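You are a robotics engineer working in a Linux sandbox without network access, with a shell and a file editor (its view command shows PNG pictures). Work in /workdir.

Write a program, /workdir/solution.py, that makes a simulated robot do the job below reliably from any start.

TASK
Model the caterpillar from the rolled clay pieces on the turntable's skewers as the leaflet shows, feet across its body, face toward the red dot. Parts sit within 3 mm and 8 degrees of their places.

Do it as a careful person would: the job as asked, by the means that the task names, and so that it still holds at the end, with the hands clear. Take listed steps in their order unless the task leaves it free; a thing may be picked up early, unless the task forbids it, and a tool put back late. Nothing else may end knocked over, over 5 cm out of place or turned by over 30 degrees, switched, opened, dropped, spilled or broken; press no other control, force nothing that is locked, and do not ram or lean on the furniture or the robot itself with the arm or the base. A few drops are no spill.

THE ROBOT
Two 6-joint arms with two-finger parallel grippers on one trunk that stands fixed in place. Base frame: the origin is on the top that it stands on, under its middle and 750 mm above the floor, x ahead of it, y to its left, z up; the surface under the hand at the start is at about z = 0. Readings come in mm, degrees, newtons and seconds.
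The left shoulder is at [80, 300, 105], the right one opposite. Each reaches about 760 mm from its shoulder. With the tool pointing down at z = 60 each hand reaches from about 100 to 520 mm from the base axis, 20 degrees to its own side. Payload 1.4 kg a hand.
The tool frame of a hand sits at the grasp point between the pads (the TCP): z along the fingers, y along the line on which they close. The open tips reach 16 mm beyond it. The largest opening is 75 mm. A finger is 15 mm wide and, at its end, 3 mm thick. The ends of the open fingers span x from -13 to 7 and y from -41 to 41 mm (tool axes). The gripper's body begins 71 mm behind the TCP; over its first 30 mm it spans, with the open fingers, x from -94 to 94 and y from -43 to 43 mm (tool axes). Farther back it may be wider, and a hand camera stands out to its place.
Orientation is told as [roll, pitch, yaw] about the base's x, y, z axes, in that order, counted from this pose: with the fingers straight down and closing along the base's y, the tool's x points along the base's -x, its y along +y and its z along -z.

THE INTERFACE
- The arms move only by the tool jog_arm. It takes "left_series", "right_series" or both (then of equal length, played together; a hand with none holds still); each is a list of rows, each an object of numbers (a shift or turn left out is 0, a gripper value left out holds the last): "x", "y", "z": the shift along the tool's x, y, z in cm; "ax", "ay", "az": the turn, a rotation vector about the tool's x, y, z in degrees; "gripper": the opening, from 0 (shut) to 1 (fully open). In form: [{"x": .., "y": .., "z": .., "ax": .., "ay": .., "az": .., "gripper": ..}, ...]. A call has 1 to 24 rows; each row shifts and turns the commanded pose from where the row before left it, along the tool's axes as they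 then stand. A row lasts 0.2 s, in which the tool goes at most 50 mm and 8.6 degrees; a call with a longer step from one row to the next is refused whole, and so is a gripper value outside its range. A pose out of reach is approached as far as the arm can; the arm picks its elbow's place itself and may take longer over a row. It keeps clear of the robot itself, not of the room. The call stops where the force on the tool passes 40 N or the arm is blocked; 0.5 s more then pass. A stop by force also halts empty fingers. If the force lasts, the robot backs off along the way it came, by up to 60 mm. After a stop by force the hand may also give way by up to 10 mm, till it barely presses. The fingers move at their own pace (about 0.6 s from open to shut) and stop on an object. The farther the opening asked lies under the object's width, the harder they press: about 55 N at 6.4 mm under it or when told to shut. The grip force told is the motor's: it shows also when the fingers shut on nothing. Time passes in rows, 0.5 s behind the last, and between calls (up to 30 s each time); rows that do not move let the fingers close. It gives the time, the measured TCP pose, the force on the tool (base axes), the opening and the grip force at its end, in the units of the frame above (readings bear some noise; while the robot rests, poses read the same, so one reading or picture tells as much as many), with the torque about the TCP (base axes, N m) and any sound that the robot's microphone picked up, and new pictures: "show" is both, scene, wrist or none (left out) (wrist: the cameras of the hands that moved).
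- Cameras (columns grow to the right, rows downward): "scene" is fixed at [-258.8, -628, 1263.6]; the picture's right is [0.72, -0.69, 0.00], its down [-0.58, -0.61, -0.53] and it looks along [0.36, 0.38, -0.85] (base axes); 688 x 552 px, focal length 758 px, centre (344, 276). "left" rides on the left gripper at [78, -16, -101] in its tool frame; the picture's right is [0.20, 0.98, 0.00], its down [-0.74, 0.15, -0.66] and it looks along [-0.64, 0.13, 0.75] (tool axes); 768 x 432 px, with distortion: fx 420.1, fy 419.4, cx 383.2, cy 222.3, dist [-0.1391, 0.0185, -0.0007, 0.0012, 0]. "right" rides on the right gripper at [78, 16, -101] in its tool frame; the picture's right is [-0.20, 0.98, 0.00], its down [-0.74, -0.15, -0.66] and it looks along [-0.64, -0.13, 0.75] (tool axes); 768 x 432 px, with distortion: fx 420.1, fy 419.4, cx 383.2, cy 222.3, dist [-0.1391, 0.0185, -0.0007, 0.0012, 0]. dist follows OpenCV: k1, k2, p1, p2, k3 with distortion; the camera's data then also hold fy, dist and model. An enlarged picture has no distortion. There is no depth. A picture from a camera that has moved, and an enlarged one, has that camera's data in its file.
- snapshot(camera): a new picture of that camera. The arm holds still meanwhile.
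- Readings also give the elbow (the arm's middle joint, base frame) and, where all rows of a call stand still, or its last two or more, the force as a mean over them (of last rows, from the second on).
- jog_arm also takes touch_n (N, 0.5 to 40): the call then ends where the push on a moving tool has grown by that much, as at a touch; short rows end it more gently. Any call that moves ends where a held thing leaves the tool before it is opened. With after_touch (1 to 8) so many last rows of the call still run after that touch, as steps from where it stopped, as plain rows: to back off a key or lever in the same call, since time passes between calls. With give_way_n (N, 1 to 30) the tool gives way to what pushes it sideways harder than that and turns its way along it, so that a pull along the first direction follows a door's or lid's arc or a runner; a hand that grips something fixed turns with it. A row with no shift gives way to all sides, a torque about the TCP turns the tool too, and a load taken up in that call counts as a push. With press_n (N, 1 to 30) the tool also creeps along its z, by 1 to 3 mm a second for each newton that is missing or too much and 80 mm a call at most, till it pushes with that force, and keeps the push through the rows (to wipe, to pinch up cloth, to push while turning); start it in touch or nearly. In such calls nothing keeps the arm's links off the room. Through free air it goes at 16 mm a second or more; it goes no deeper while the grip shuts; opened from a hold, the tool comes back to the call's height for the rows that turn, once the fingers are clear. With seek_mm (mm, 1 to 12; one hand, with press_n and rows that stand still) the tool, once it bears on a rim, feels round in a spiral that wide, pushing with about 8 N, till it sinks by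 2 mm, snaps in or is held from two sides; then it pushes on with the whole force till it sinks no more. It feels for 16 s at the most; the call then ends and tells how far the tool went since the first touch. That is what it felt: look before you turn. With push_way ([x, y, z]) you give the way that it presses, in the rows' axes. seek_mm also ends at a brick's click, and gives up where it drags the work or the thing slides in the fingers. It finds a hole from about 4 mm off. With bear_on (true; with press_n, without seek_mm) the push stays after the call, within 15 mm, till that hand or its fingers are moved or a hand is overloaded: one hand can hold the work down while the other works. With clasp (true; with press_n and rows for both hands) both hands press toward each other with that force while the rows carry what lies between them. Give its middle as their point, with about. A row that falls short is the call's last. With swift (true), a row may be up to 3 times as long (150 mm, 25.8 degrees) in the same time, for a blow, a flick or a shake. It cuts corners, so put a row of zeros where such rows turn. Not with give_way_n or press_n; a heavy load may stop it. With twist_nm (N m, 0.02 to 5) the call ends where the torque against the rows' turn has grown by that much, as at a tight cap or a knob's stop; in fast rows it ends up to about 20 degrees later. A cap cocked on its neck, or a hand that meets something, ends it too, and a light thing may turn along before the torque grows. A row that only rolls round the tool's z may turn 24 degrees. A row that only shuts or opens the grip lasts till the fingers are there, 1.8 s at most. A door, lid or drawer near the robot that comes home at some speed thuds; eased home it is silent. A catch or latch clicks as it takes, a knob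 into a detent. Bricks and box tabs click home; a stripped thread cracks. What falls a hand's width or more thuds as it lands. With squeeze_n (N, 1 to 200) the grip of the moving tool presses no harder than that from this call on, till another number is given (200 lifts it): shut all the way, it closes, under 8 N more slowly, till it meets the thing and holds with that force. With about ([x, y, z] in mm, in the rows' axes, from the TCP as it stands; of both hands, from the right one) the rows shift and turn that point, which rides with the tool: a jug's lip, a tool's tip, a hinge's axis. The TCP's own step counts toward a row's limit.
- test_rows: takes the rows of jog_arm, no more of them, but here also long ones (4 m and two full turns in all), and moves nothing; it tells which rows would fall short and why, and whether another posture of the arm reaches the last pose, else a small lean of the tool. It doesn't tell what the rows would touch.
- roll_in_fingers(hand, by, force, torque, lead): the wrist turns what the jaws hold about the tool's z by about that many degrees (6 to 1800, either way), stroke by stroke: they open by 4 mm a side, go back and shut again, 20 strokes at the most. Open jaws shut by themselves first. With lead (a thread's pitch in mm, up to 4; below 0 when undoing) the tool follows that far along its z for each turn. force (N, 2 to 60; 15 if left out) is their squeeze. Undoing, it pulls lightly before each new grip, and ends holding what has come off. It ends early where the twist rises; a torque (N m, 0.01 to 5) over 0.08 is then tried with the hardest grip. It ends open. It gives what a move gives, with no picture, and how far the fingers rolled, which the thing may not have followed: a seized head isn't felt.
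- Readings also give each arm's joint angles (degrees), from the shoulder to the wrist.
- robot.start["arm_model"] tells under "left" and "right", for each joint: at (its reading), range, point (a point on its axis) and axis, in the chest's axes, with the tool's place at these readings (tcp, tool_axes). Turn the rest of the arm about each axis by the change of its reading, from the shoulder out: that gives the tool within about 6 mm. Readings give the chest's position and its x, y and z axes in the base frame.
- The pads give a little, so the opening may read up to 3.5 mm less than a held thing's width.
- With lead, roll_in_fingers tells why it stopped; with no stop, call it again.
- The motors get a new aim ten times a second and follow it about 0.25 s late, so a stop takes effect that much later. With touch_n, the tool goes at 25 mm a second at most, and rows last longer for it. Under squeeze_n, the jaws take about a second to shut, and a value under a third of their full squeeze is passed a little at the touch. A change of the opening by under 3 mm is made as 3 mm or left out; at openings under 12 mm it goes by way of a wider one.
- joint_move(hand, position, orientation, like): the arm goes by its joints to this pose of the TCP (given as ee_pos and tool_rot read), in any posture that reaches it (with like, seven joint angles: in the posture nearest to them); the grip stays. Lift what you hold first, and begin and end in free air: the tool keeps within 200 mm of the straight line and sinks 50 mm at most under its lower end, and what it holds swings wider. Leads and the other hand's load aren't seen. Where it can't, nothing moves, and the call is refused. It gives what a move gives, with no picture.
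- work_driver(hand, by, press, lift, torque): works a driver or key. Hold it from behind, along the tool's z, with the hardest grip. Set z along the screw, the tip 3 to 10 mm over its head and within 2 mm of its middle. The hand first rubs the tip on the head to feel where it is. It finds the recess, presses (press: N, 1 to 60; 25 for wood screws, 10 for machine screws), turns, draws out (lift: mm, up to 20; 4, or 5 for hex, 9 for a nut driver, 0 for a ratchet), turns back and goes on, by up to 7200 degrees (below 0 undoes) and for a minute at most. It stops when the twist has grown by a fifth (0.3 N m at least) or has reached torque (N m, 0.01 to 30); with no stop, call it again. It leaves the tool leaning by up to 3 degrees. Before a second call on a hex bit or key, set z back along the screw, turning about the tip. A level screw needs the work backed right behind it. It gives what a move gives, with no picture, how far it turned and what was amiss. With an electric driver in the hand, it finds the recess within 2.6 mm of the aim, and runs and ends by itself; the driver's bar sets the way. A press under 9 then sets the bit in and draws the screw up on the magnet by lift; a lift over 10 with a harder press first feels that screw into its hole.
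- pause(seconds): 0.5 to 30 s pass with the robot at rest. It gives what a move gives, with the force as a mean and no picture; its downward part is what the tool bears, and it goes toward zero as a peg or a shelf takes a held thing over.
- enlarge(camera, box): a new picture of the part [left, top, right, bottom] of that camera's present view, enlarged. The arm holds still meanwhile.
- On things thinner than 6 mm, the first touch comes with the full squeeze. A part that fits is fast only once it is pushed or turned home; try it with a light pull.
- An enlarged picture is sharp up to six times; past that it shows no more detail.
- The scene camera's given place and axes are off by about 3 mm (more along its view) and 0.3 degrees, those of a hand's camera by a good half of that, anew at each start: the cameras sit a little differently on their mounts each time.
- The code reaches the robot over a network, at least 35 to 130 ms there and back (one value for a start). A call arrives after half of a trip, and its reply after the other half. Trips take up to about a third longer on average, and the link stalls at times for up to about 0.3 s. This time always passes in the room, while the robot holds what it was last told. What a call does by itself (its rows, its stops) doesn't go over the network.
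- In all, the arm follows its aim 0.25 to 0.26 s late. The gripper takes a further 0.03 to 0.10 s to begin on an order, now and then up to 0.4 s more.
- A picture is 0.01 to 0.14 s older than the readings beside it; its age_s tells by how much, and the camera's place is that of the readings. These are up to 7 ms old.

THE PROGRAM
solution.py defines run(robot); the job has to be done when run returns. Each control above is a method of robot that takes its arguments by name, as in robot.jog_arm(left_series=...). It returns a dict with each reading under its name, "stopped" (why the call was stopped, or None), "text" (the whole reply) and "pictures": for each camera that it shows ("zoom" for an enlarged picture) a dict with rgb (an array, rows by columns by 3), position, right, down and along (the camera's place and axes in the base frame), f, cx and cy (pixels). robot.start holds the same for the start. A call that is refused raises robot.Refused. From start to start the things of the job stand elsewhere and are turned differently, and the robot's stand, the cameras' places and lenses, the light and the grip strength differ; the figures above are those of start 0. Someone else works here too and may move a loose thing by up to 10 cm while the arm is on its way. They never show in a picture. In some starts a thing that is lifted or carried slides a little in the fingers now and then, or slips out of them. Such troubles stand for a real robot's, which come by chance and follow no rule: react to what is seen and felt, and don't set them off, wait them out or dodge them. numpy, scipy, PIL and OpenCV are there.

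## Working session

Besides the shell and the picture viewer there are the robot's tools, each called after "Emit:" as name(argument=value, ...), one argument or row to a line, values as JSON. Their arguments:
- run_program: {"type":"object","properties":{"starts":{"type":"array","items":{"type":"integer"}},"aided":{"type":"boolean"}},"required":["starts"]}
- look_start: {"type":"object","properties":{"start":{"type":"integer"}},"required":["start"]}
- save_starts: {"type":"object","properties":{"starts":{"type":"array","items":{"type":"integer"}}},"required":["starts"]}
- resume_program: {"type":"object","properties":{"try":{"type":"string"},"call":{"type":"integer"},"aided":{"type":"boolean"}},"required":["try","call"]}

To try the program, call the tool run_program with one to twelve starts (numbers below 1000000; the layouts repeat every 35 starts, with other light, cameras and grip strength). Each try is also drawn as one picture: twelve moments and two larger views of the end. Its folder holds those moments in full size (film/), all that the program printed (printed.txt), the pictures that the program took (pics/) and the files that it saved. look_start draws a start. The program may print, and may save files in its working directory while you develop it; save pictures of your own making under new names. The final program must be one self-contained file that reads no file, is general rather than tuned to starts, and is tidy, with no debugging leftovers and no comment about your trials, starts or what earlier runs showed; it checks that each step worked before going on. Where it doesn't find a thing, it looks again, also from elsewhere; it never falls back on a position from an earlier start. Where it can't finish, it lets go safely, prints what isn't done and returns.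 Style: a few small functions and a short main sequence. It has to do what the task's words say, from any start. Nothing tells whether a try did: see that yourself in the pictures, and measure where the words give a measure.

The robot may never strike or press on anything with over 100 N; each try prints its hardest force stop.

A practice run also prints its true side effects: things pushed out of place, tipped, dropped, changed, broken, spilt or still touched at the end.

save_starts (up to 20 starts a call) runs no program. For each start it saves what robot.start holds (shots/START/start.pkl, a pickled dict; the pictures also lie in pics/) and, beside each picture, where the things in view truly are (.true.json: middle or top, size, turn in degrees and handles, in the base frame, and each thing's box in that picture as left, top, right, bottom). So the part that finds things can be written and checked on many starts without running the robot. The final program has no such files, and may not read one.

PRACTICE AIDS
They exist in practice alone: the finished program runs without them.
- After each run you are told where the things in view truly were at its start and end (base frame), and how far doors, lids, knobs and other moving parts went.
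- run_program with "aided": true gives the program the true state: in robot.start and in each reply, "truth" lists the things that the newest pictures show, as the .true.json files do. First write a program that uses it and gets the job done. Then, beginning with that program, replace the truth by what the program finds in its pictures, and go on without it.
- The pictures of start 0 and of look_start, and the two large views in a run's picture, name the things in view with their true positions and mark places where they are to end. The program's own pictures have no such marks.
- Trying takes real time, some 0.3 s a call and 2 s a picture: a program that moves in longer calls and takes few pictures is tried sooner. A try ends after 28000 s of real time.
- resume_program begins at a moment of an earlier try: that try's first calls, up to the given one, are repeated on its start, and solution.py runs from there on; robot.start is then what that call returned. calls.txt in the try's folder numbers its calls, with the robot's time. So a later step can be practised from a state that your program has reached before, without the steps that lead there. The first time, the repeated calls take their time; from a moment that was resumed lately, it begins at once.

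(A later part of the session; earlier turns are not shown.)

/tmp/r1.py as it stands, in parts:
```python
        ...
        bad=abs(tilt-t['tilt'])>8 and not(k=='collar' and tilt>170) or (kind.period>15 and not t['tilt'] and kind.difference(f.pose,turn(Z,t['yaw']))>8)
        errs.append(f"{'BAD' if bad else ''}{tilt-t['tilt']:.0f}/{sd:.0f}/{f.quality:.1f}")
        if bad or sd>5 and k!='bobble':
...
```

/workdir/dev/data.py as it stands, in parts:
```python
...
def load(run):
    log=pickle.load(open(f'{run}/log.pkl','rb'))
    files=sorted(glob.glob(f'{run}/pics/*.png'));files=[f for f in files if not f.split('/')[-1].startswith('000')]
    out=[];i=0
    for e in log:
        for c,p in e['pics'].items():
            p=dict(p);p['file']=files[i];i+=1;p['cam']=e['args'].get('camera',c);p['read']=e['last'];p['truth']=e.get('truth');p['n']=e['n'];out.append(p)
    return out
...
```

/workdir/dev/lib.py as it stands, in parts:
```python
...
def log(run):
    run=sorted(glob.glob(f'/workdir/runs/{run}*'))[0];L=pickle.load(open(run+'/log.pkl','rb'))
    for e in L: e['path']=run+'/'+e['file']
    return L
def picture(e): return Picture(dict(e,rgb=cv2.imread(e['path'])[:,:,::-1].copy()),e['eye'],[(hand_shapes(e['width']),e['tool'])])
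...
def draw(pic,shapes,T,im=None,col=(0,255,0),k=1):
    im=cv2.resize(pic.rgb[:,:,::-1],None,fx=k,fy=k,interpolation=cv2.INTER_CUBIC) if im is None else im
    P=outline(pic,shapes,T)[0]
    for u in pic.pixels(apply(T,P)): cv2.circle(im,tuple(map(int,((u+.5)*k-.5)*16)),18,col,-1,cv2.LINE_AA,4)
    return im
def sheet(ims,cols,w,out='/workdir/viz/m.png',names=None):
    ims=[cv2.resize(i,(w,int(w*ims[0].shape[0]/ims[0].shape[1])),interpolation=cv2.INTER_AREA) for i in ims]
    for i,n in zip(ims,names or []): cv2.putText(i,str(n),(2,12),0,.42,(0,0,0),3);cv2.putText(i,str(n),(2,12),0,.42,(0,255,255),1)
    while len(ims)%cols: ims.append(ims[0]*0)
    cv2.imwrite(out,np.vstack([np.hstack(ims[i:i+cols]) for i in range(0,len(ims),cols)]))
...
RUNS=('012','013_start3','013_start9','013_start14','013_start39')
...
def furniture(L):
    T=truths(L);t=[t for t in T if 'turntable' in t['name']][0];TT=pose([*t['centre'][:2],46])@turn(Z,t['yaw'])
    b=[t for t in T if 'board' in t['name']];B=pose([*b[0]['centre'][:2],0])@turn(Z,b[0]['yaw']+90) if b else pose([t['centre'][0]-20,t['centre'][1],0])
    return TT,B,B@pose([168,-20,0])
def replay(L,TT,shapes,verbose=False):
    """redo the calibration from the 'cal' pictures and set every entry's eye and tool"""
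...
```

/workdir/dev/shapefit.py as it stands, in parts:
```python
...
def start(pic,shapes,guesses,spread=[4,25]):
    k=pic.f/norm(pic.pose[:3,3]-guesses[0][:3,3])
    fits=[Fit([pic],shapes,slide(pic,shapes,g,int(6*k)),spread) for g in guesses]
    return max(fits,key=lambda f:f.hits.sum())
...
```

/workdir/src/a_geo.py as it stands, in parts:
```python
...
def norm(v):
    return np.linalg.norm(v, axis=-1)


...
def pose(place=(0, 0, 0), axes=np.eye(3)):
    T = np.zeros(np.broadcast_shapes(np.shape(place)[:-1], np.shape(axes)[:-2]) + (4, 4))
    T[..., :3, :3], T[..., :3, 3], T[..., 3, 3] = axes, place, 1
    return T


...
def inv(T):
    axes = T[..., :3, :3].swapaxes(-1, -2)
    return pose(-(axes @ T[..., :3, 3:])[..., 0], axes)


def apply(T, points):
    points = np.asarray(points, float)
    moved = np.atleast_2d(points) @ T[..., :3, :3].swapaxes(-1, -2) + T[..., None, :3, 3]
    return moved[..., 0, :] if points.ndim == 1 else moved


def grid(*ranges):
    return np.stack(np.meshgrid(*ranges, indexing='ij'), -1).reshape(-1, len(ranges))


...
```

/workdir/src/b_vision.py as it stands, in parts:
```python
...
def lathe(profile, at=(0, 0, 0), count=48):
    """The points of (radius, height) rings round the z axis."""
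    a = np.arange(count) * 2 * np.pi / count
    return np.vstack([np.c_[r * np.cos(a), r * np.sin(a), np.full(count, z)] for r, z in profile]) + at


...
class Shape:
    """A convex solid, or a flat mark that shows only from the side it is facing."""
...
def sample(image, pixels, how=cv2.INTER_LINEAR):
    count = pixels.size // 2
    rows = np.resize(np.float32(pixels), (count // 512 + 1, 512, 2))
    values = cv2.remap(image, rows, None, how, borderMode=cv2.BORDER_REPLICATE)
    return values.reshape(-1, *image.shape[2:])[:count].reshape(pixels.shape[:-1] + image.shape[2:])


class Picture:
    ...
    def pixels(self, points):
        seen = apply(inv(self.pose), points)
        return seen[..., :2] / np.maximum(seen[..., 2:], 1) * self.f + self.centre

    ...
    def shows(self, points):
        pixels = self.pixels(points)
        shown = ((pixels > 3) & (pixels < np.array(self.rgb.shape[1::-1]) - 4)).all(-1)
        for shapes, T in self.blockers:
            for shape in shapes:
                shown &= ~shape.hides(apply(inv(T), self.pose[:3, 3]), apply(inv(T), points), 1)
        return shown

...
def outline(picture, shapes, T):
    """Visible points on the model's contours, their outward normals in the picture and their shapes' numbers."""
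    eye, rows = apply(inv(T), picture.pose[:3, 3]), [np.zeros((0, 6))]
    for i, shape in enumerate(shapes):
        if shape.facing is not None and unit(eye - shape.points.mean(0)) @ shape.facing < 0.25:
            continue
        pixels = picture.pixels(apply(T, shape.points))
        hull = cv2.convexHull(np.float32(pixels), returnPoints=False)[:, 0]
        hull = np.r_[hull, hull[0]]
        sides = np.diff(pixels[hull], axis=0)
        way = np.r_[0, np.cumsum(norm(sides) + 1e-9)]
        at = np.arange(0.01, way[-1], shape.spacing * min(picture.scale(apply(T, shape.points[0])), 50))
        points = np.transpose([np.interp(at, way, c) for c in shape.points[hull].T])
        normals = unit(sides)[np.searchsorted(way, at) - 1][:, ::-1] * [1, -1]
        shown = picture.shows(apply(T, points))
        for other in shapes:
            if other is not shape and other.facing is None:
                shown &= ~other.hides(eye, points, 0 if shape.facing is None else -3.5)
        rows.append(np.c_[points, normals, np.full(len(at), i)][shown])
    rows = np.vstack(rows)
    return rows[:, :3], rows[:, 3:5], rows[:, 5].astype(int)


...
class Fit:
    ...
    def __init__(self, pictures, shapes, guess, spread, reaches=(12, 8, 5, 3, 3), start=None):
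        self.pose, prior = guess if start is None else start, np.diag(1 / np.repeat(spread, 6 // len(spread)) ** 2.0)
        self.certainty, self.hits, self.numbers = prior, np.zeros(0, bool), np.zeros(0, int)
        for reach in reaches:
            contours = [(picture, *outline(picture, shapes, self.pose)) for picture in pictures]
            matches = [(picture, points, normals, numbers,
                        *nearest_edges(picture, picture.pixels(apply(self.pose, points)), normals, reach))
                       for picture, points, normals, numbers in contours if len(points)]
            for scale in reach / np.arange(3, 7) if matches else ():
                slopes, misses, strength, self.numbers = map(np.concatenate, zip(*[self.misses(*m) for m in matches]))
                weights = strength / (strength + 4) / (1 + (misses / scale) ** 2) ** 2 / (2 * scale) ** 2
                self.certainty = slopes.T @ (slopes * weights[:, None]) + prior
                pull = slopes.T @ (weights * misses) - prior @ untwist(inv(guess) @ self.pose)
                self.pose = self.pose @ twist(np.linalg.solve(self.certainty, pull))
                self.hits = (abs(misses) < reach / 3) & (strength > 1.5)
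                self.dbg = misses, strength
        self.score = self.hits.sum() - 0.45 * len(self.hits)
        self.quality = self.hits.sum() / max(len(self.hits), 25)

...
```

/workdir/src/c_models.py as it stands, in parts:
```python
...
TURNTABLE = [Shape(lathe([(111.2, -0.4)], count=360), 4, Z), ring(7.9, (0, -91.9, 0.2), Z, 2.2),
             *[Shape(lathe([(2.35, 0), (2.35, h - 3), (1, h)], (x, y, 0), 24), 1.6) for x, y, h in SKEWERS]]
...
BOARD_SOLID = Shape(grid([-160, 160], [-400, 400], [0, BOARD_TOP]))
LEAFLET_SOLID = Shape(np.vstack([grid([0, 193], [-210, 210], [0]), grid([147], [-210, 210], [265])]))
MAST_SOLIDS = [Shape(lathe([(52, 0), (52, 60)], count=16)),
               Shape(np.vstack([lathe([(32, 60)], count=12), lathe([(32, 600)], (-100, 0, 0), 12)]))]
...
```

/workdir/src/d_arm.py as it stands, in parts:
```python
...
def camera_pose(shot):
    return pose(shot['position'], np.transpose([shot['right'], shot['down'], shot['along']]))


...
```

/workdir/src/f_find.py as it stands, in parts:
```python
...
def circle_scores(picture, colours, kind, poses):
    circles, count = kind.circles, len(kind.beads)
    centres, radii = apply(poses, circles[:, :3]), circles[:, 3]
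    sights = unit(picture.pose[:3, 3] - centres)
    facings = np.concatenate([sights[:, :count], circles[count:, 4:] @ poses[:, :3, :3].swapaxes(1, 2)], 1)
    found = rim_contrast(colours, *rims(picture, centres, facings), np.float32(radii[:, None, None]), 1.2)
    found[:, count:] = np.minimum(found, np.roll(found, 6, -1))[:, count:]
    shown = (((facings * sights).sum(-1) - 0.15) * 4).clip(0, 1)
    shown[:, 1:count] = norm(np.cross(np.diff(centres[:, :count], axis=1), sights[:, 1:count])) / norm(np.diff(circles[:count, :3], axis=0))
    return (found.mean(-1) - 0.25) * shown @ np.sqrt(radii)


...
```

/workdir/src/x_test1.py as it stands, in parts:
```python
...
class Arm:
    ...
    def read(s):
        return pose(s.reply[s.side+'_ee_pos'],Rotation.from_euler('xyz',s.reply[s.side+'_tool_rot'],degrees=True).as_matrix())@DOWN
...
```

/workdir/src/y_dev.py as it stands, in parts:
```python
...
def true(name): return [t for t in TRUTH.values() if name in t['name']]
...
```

View /workdir/viz/m.png

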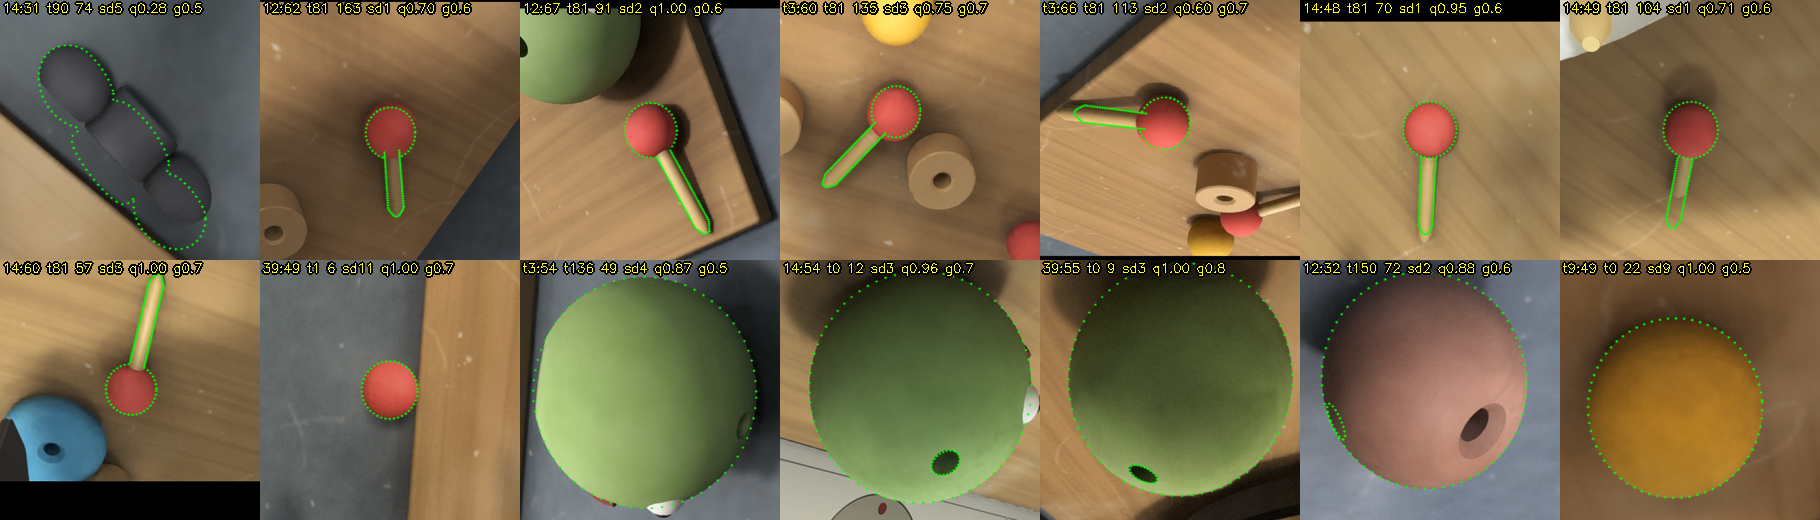

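```bash
cd /workdir; python3 - <<'E'
s=open('src/f_find.py').read()
s=s.replace("(((facings * sights).sum(-1) - 0.15) * 4).clip(0, 1)","(((facings * sights).sum(-1) - 0.25) * 3).clip(0, 1)")
s=s.replace("return (found.mean(-1) - 0.25) * shown @","return (found.mean(-1) - 0.4 + 0.15 * shown) * shown @")
open('src/f_find.py','w').write(s)
s=open('src/b_vision.py').read()
s=s.replace("@ shape.facing < 0.25","@ shape.facing < 0.3").replace("                self.dbg = misses, strength\n","")
s=s.replace('''        self.score =''','''        self.marks = sum(self.hits[self.numbers == i].sum() > max(9, 0.65 * np.sum(self.numbers == i))
                         for i, shape in enumerate(shapes) if shape.facing is not None)
        self.score =''')
open('src/b_vision.py','w').write(s)
s=open('/tmp/r1.py').read()
s=s.replace("{f.quality:.1f}\")","{f.quality:.1f}/{f.marks}\")")
open('/tmp/r1.py','w').write(s)
E
python3 /tmp/r1.py feet head collar brown red cream grey
cat > /tmp/s3.py <<'E'
exec(open('/workdir/dev/lib.py').read())
ims=[]
for r in ('013_start3','013_start9'):
  L=log(r);TT,B,LF=furniture(L)
  for e in L:
    if e['tag'] in('raw','survey'):
        pic=picture(e);im=pic.rgb[:,:,::-1].copy()
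        for sh,T,c in (([Shape(BOARD_SOLID.points,8)],B,(0,255,0)),([Shape(LEAFLET_SOLID.points,8)],LF,(0,0,255)),([Shape(s.points,6) for s in MAST_SOLIDS],pose(),(255,0,255))):
            try:
                if apply(inv(pic.pose)@T,sh[0].points)[:,2].min()>20: draw(pic,sh,T,im,c)
            except Exception as x: print(x)
        ims.append(im)
sheet(ims,4,480)
E
python3 /tmp/s3.py
```

```text
feet 0.71 0/1/1.0/2 0/1/1.0/2 2/1/0.9/1 0/1/0.9/2 1/1/0.9/1 1/1/0.7/2 -1/1/0.9/2 0/1/1.0/2 -2/1/0.9/2 -0/1/0.9/2 0/1/1.0/2 1/1/0.9/2 1/1/0.9/2 0/1/0.9/2 0/1/0.9/1 1/1/0.9/2 0/1/1.0/2 0/1/1.0/2 1/1/0.9/1 0/1/0.9/2 BAD-16/5/0.3/0 0/1/1.0/2 0/1/0.9/2 1/1/0.9/2 0/1/0.9/2 BAD60/1/0.4/0 1/1/0.9/2 -0/1/0.8/5 -1/1/0.7/4 1/1/0.9/2
head 0.48 0/0/0.9/3 -1/3/0.9/2 BAD-62/3/0.7/0 0/0/0.9/2 1/0/1.0/2 0/0/0.9/4 2/3/1.0/1 0/0/0.9/3 BAD7/3/1.0/1
collar 0.62 0/1/1.0/2 -1/0/0.9/2 1/1/1.0/2 1/1/0.9/2 1/1/1.0/2 0/1/1.0/2 0/1/1.0/2 1/0/0.8/1 1/1/1.0/2 0/1/0.9/2
brown 0.36 -1/0/1.0/2 -1/1/1.0/2 0/0/1.0/1 0/0/1.0/1 0/0/1.0/1 0/0/1.0/1
red 0.37 0/0/1.0/1 0/0/1.0/1 2/1/1.0/1 0/0/1.0/1 1/0/1.0/1 1/5/1.0/0 0/0/1.0/1
cream 0.36 -1/0/1.0/1 0/0/1.0/1 0/0/1.0/1 0/0/1.0/1 3/1/0.9/1 0/0/1.0/1 3/1/0.9/1
grey 0.35 0/0/1.0/1 1/0/1.0/1 -1/0/1.0/1 0/0/1.0/1 2/1/1.0/1 0/0/1.0/1 0/0/1.0/1 1/0/1.0/1
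```

View /workdir/viz/m.png

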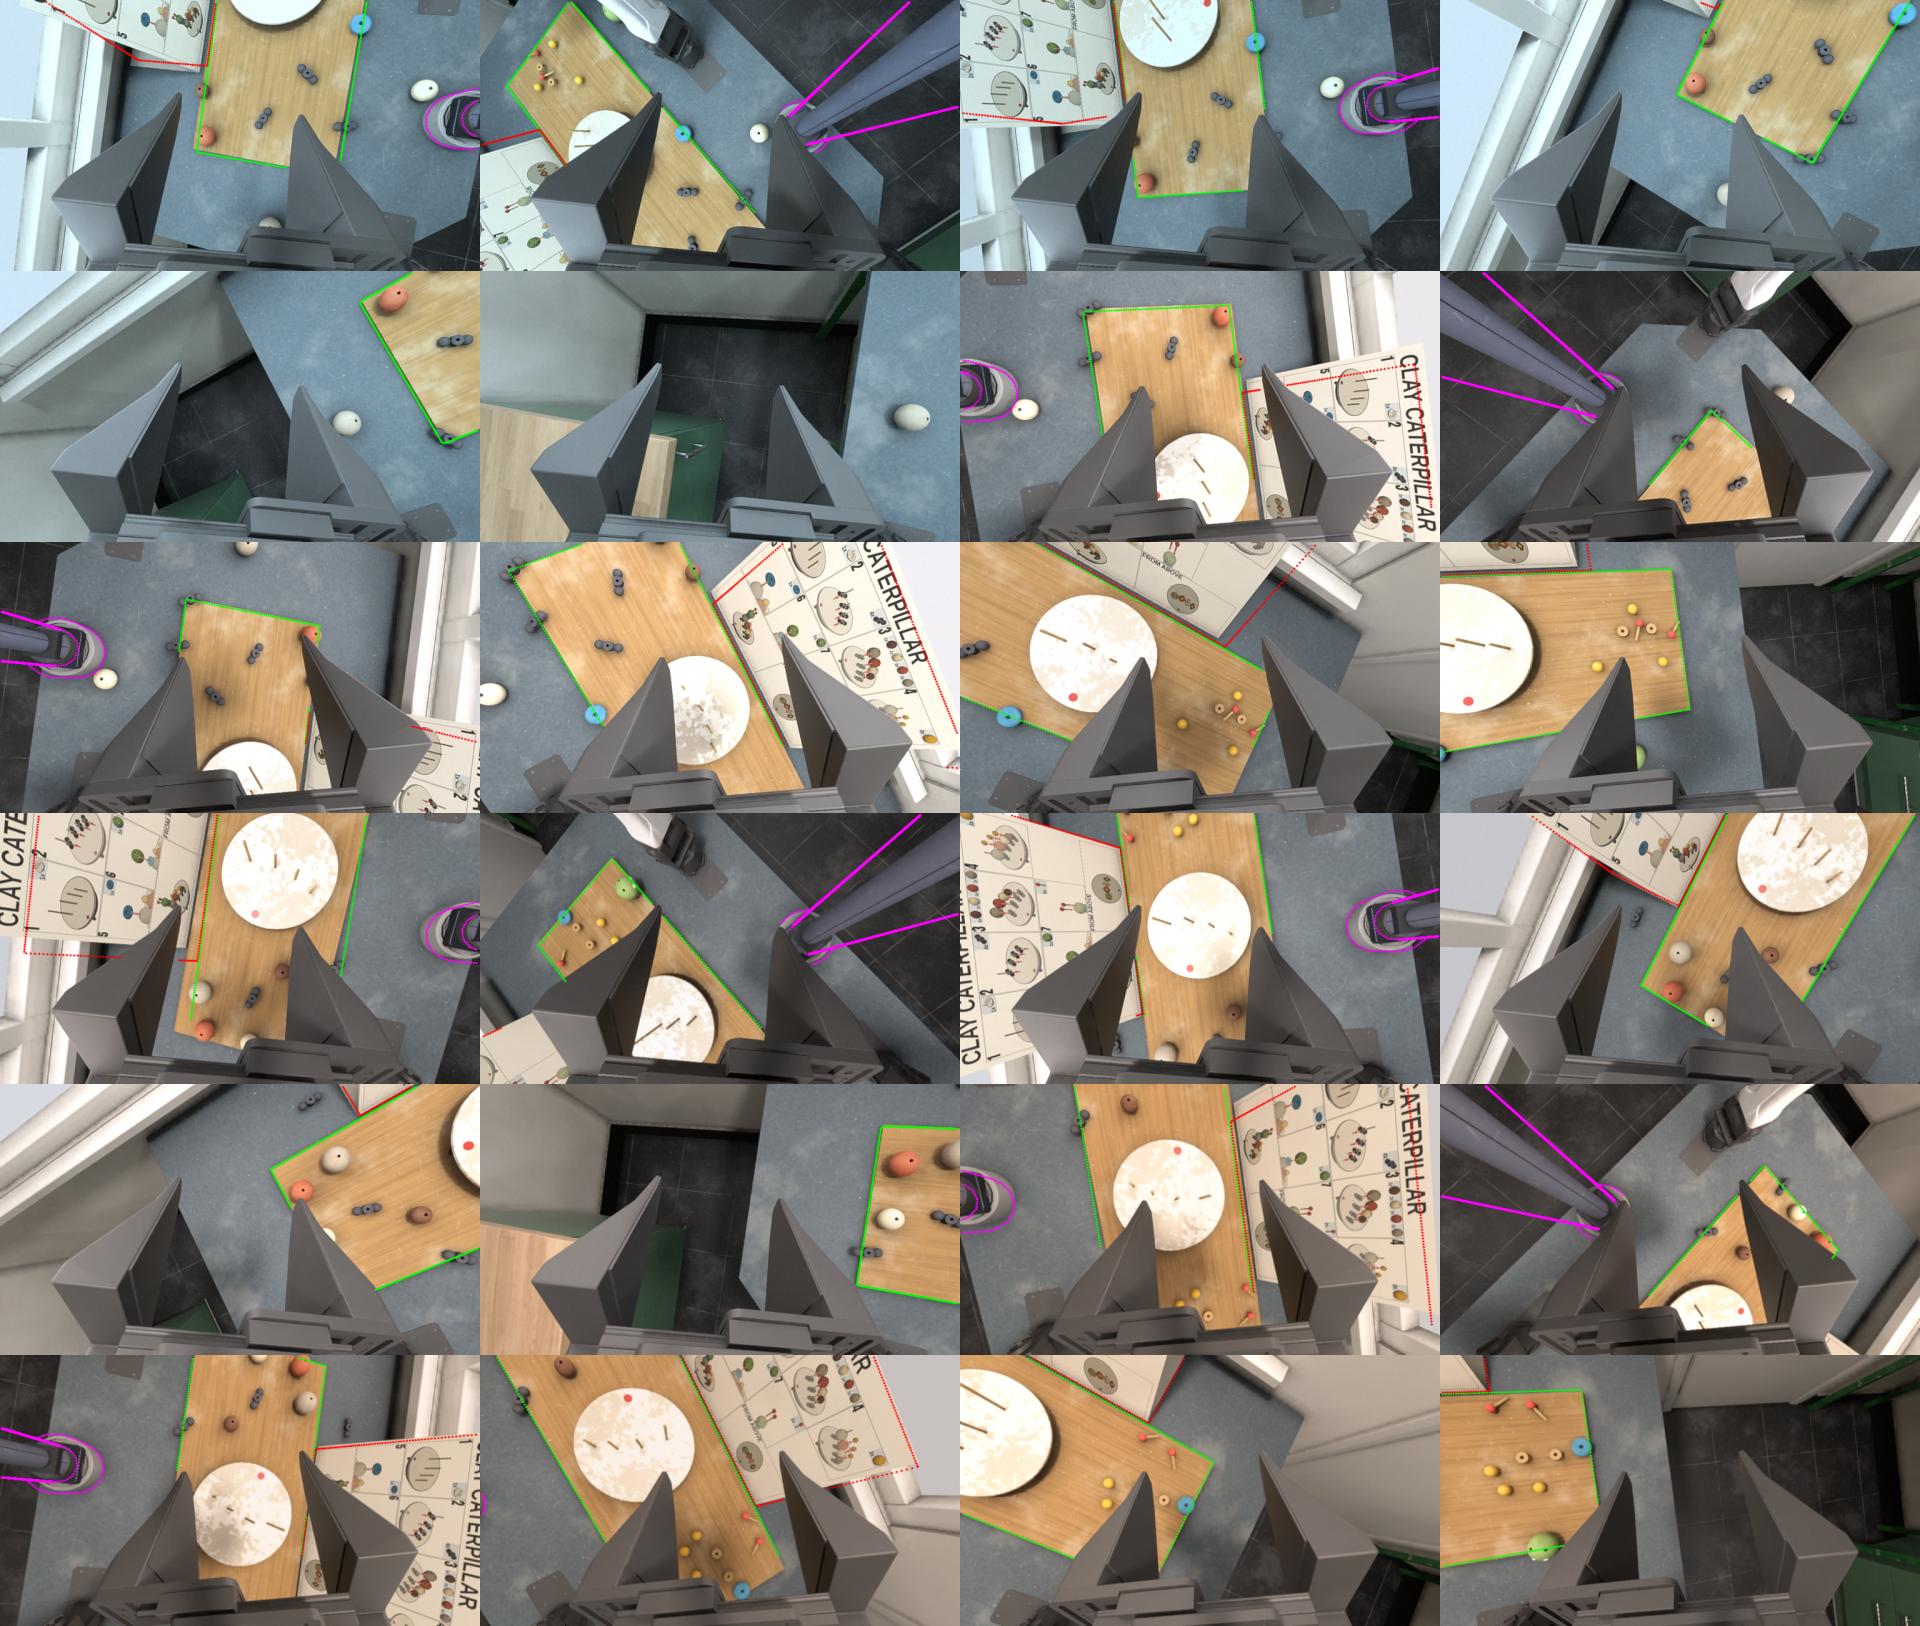

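```bash
cd /workdir; python3 -c "
import json,glob
for n in (10,21,31):
  for f in glob.glob(f'shots/{n}/pics/*.true.json'):
    for t in json.load(open(f))['things']:
        if 'leafl' in t['name'] or 'board' in t['name']: print(t)
" | head -4
cat > /tmp/s4.py <<'E'
exec(open('/workdir/dev/lib.py').read())
def ortho(pic,T,xs,ys):
    P=apply(T,np.c_[grid(xs,ys),np.zeros(len(xs)*len(ys))]);im=sample(pic.rgb,pic.pixels(P));im[~pic.shows(P)]=0
    return im.reshape(len(xs),len(ys),3)[::-1,::-1,::-1].copy()
ims=[]
for r in RUNS:
    L=log(r);TT,B,LF=furniture(L);replay(L,TT,TURNTABLE)
    pickle.dump(L,open(f'/tmp/L_{r}.pkl','wb'))
    c=apply(B,[25,-300,24]);e=min([e for e in L if e['tag'].startswith('wide')],key=lambda e:norm(e['eye'][:3,3]-c-[0,0,200]))
    im=ortho(picture(e),B@pose([0,0,24]),np.arange(-60,110,.5),np.arange(-380,-230,.5))
    for x in range(-60,110,20): cv2.line(im,(0,339-(x+60)*2),(8,339-(x+60)*2),(0,255,0));cv2.putText(im,str(x),(8,342-(x+60)*2),0,.35,(0,255,0))
    for y in range(-380,-230,20): cv2.line(im,(299-(y+380)*2,0),(299-(y+380)*2,8),(0,255,0));cv2.putText(im,str(y),(285-(y+380)*2,18),0,.35,(0,255,0))
    ims.append(im)
sheet(ims,5,380)
E
python3 /tmp/s4.py
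```

```text
{'name': 'caterpillar ware board', 'centre': [356.0, -106.0, 12.0], 'size': [800.0, 320.0, 24.0], 'yaw': -90.0, 'tilt': 0, 'foot_top_z': [0.0, 24.0], 'box': [213, 217, 585, 478]}
{'name': 'caterpillar leaflet', 'centre': [620.0, -120.0, 133.0], 'size': [420.0, 193.0, 265.0], 'yaw': -90.0, 'tilt': 0, 'foot_top_z': [0.0, 265.0], 'box': [396, 119, 610, 350]}
{'name': 'caterpillar ware board', 'centre': [356.0, -106.0, 12.0], 'size': [800.0, 320.0, 24.0], 'yaw': -90.0, 'tilt': 0, 'foot_top_z': [0.0, 24.0], 'box': [-21, -16, 686, 265]}
{'name': 'caterpillar leaflet', 'centre': [620.0, -120.0, 133.0], 'size': [420.0, 193.0, 265.0], 'yaw': -90.0, 'tilt': 0, 'foot_top_z': [0.0, 265.0], 'box': [380, 158, 791, 478]}
```

View /workdir/viz/m.png

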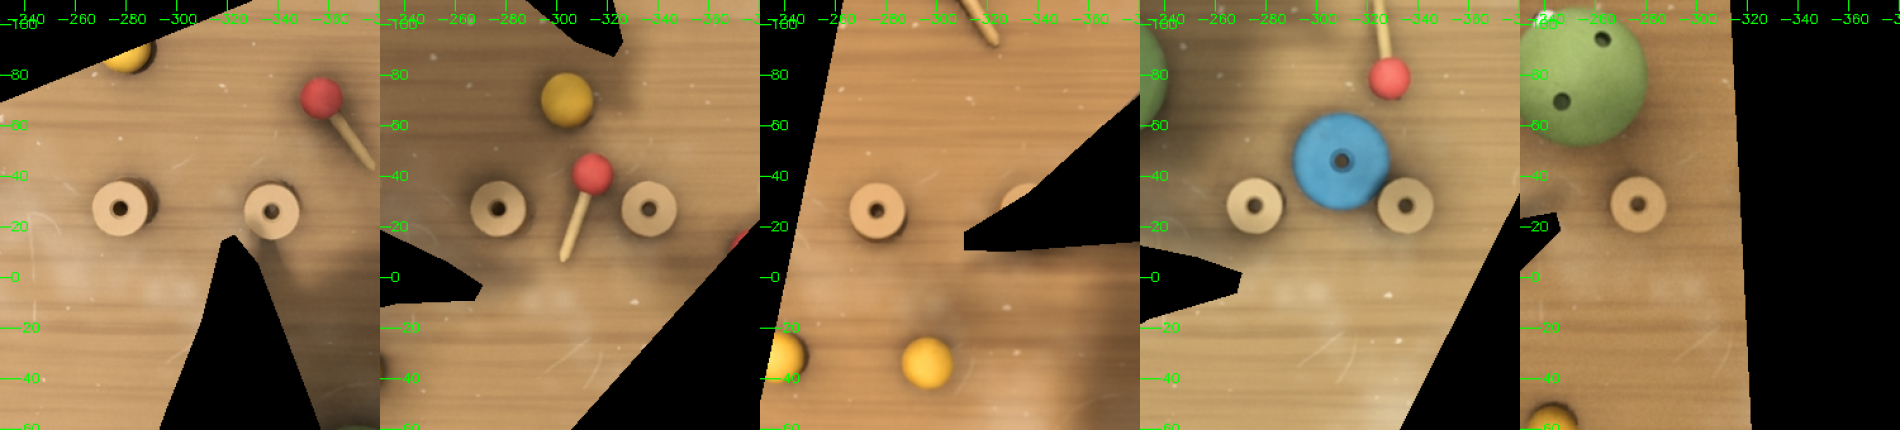

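```bash
cd /workdir; cat > /tmp/s5.py <<'E'
exec(open('/workdir/dev/lib.py').read())
ims=[]
def lines(pic,im,P,c):
    P=np.array(P,float);Q=np.vstack([np.linspace(a,b,40) for a,b in zip(P,np.roll(P,1,0))]) if len(P)<9 else P
    for u in pic.pixels(Q[pic.shows(Q)]): cv2.circle(im,tuple(map(int,u*16)),16,c,-1,cv2.LINE_AA,4)
for r,idx in (('013_start9',(10,11,24,25)),('013_start39',(10,23,24,25))):
  L=pickle.load(open(f'/tmp/L_{r}.pkl','rb'));TT,B,LF=furniture(L);LF=B@pose([167.5,-14,0])
  for i in idx:
    pic=picture(L[i]);im=pic.rgb[:,:,::-1].copy()
    lines(pic,im,apply(LF,[(0,-210,0),(0,210,0),(134,210,265),(134,-210,265)]),(0,0,255))
    for rad,z,x in((47,0,0),(47,20,0),(32,20,0),(32,60,0),(20,100,-12),(20,200,-30),(20,300,-48)): lines(pic,im,lathe([(rad,z)],(x,0,0)),(0,255,0))
    ims.append(im)
sheet([ims[i] for i in (0,1,2,3,5,6)],3,640)
E
python3 /tmp/s5.py; cp viz/m.png viz/m2.png; cat > /tmp/s6.py <<'E'
exec(open('/workdir/dev/lib.py').read())
ims=[]
for n in (9,12,18,14,2,25):
    p=pickle.load(open(f'shots/{n}/start.pkl','rb'))['pictures']['scene'];pic=Picture(p,camera_pose(p));im=cv2.resize(p['rgb'][:,:,::-1],None,fx=2,fy=2,interpolation=cv2.INTER_CUBIC)
    for rad,z,x in((47,0,0),(47,20,0),(32,60,0),(20,100,-12),(20,200,-30),(20,300,-48),(20,400,-66),(20,500,-84)):
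        for u in pic.pixels(lathe([(rad,z)],(x,0,0))): cv2.circle(im,tuple(map(int,u*32)),16,(0,255,0),-1,cv2.LINE_AA,4)
    ims.append(im)
sheet(ims,3,640)
E
python3 /tmp/s6.py
```

```text
(no output)
```

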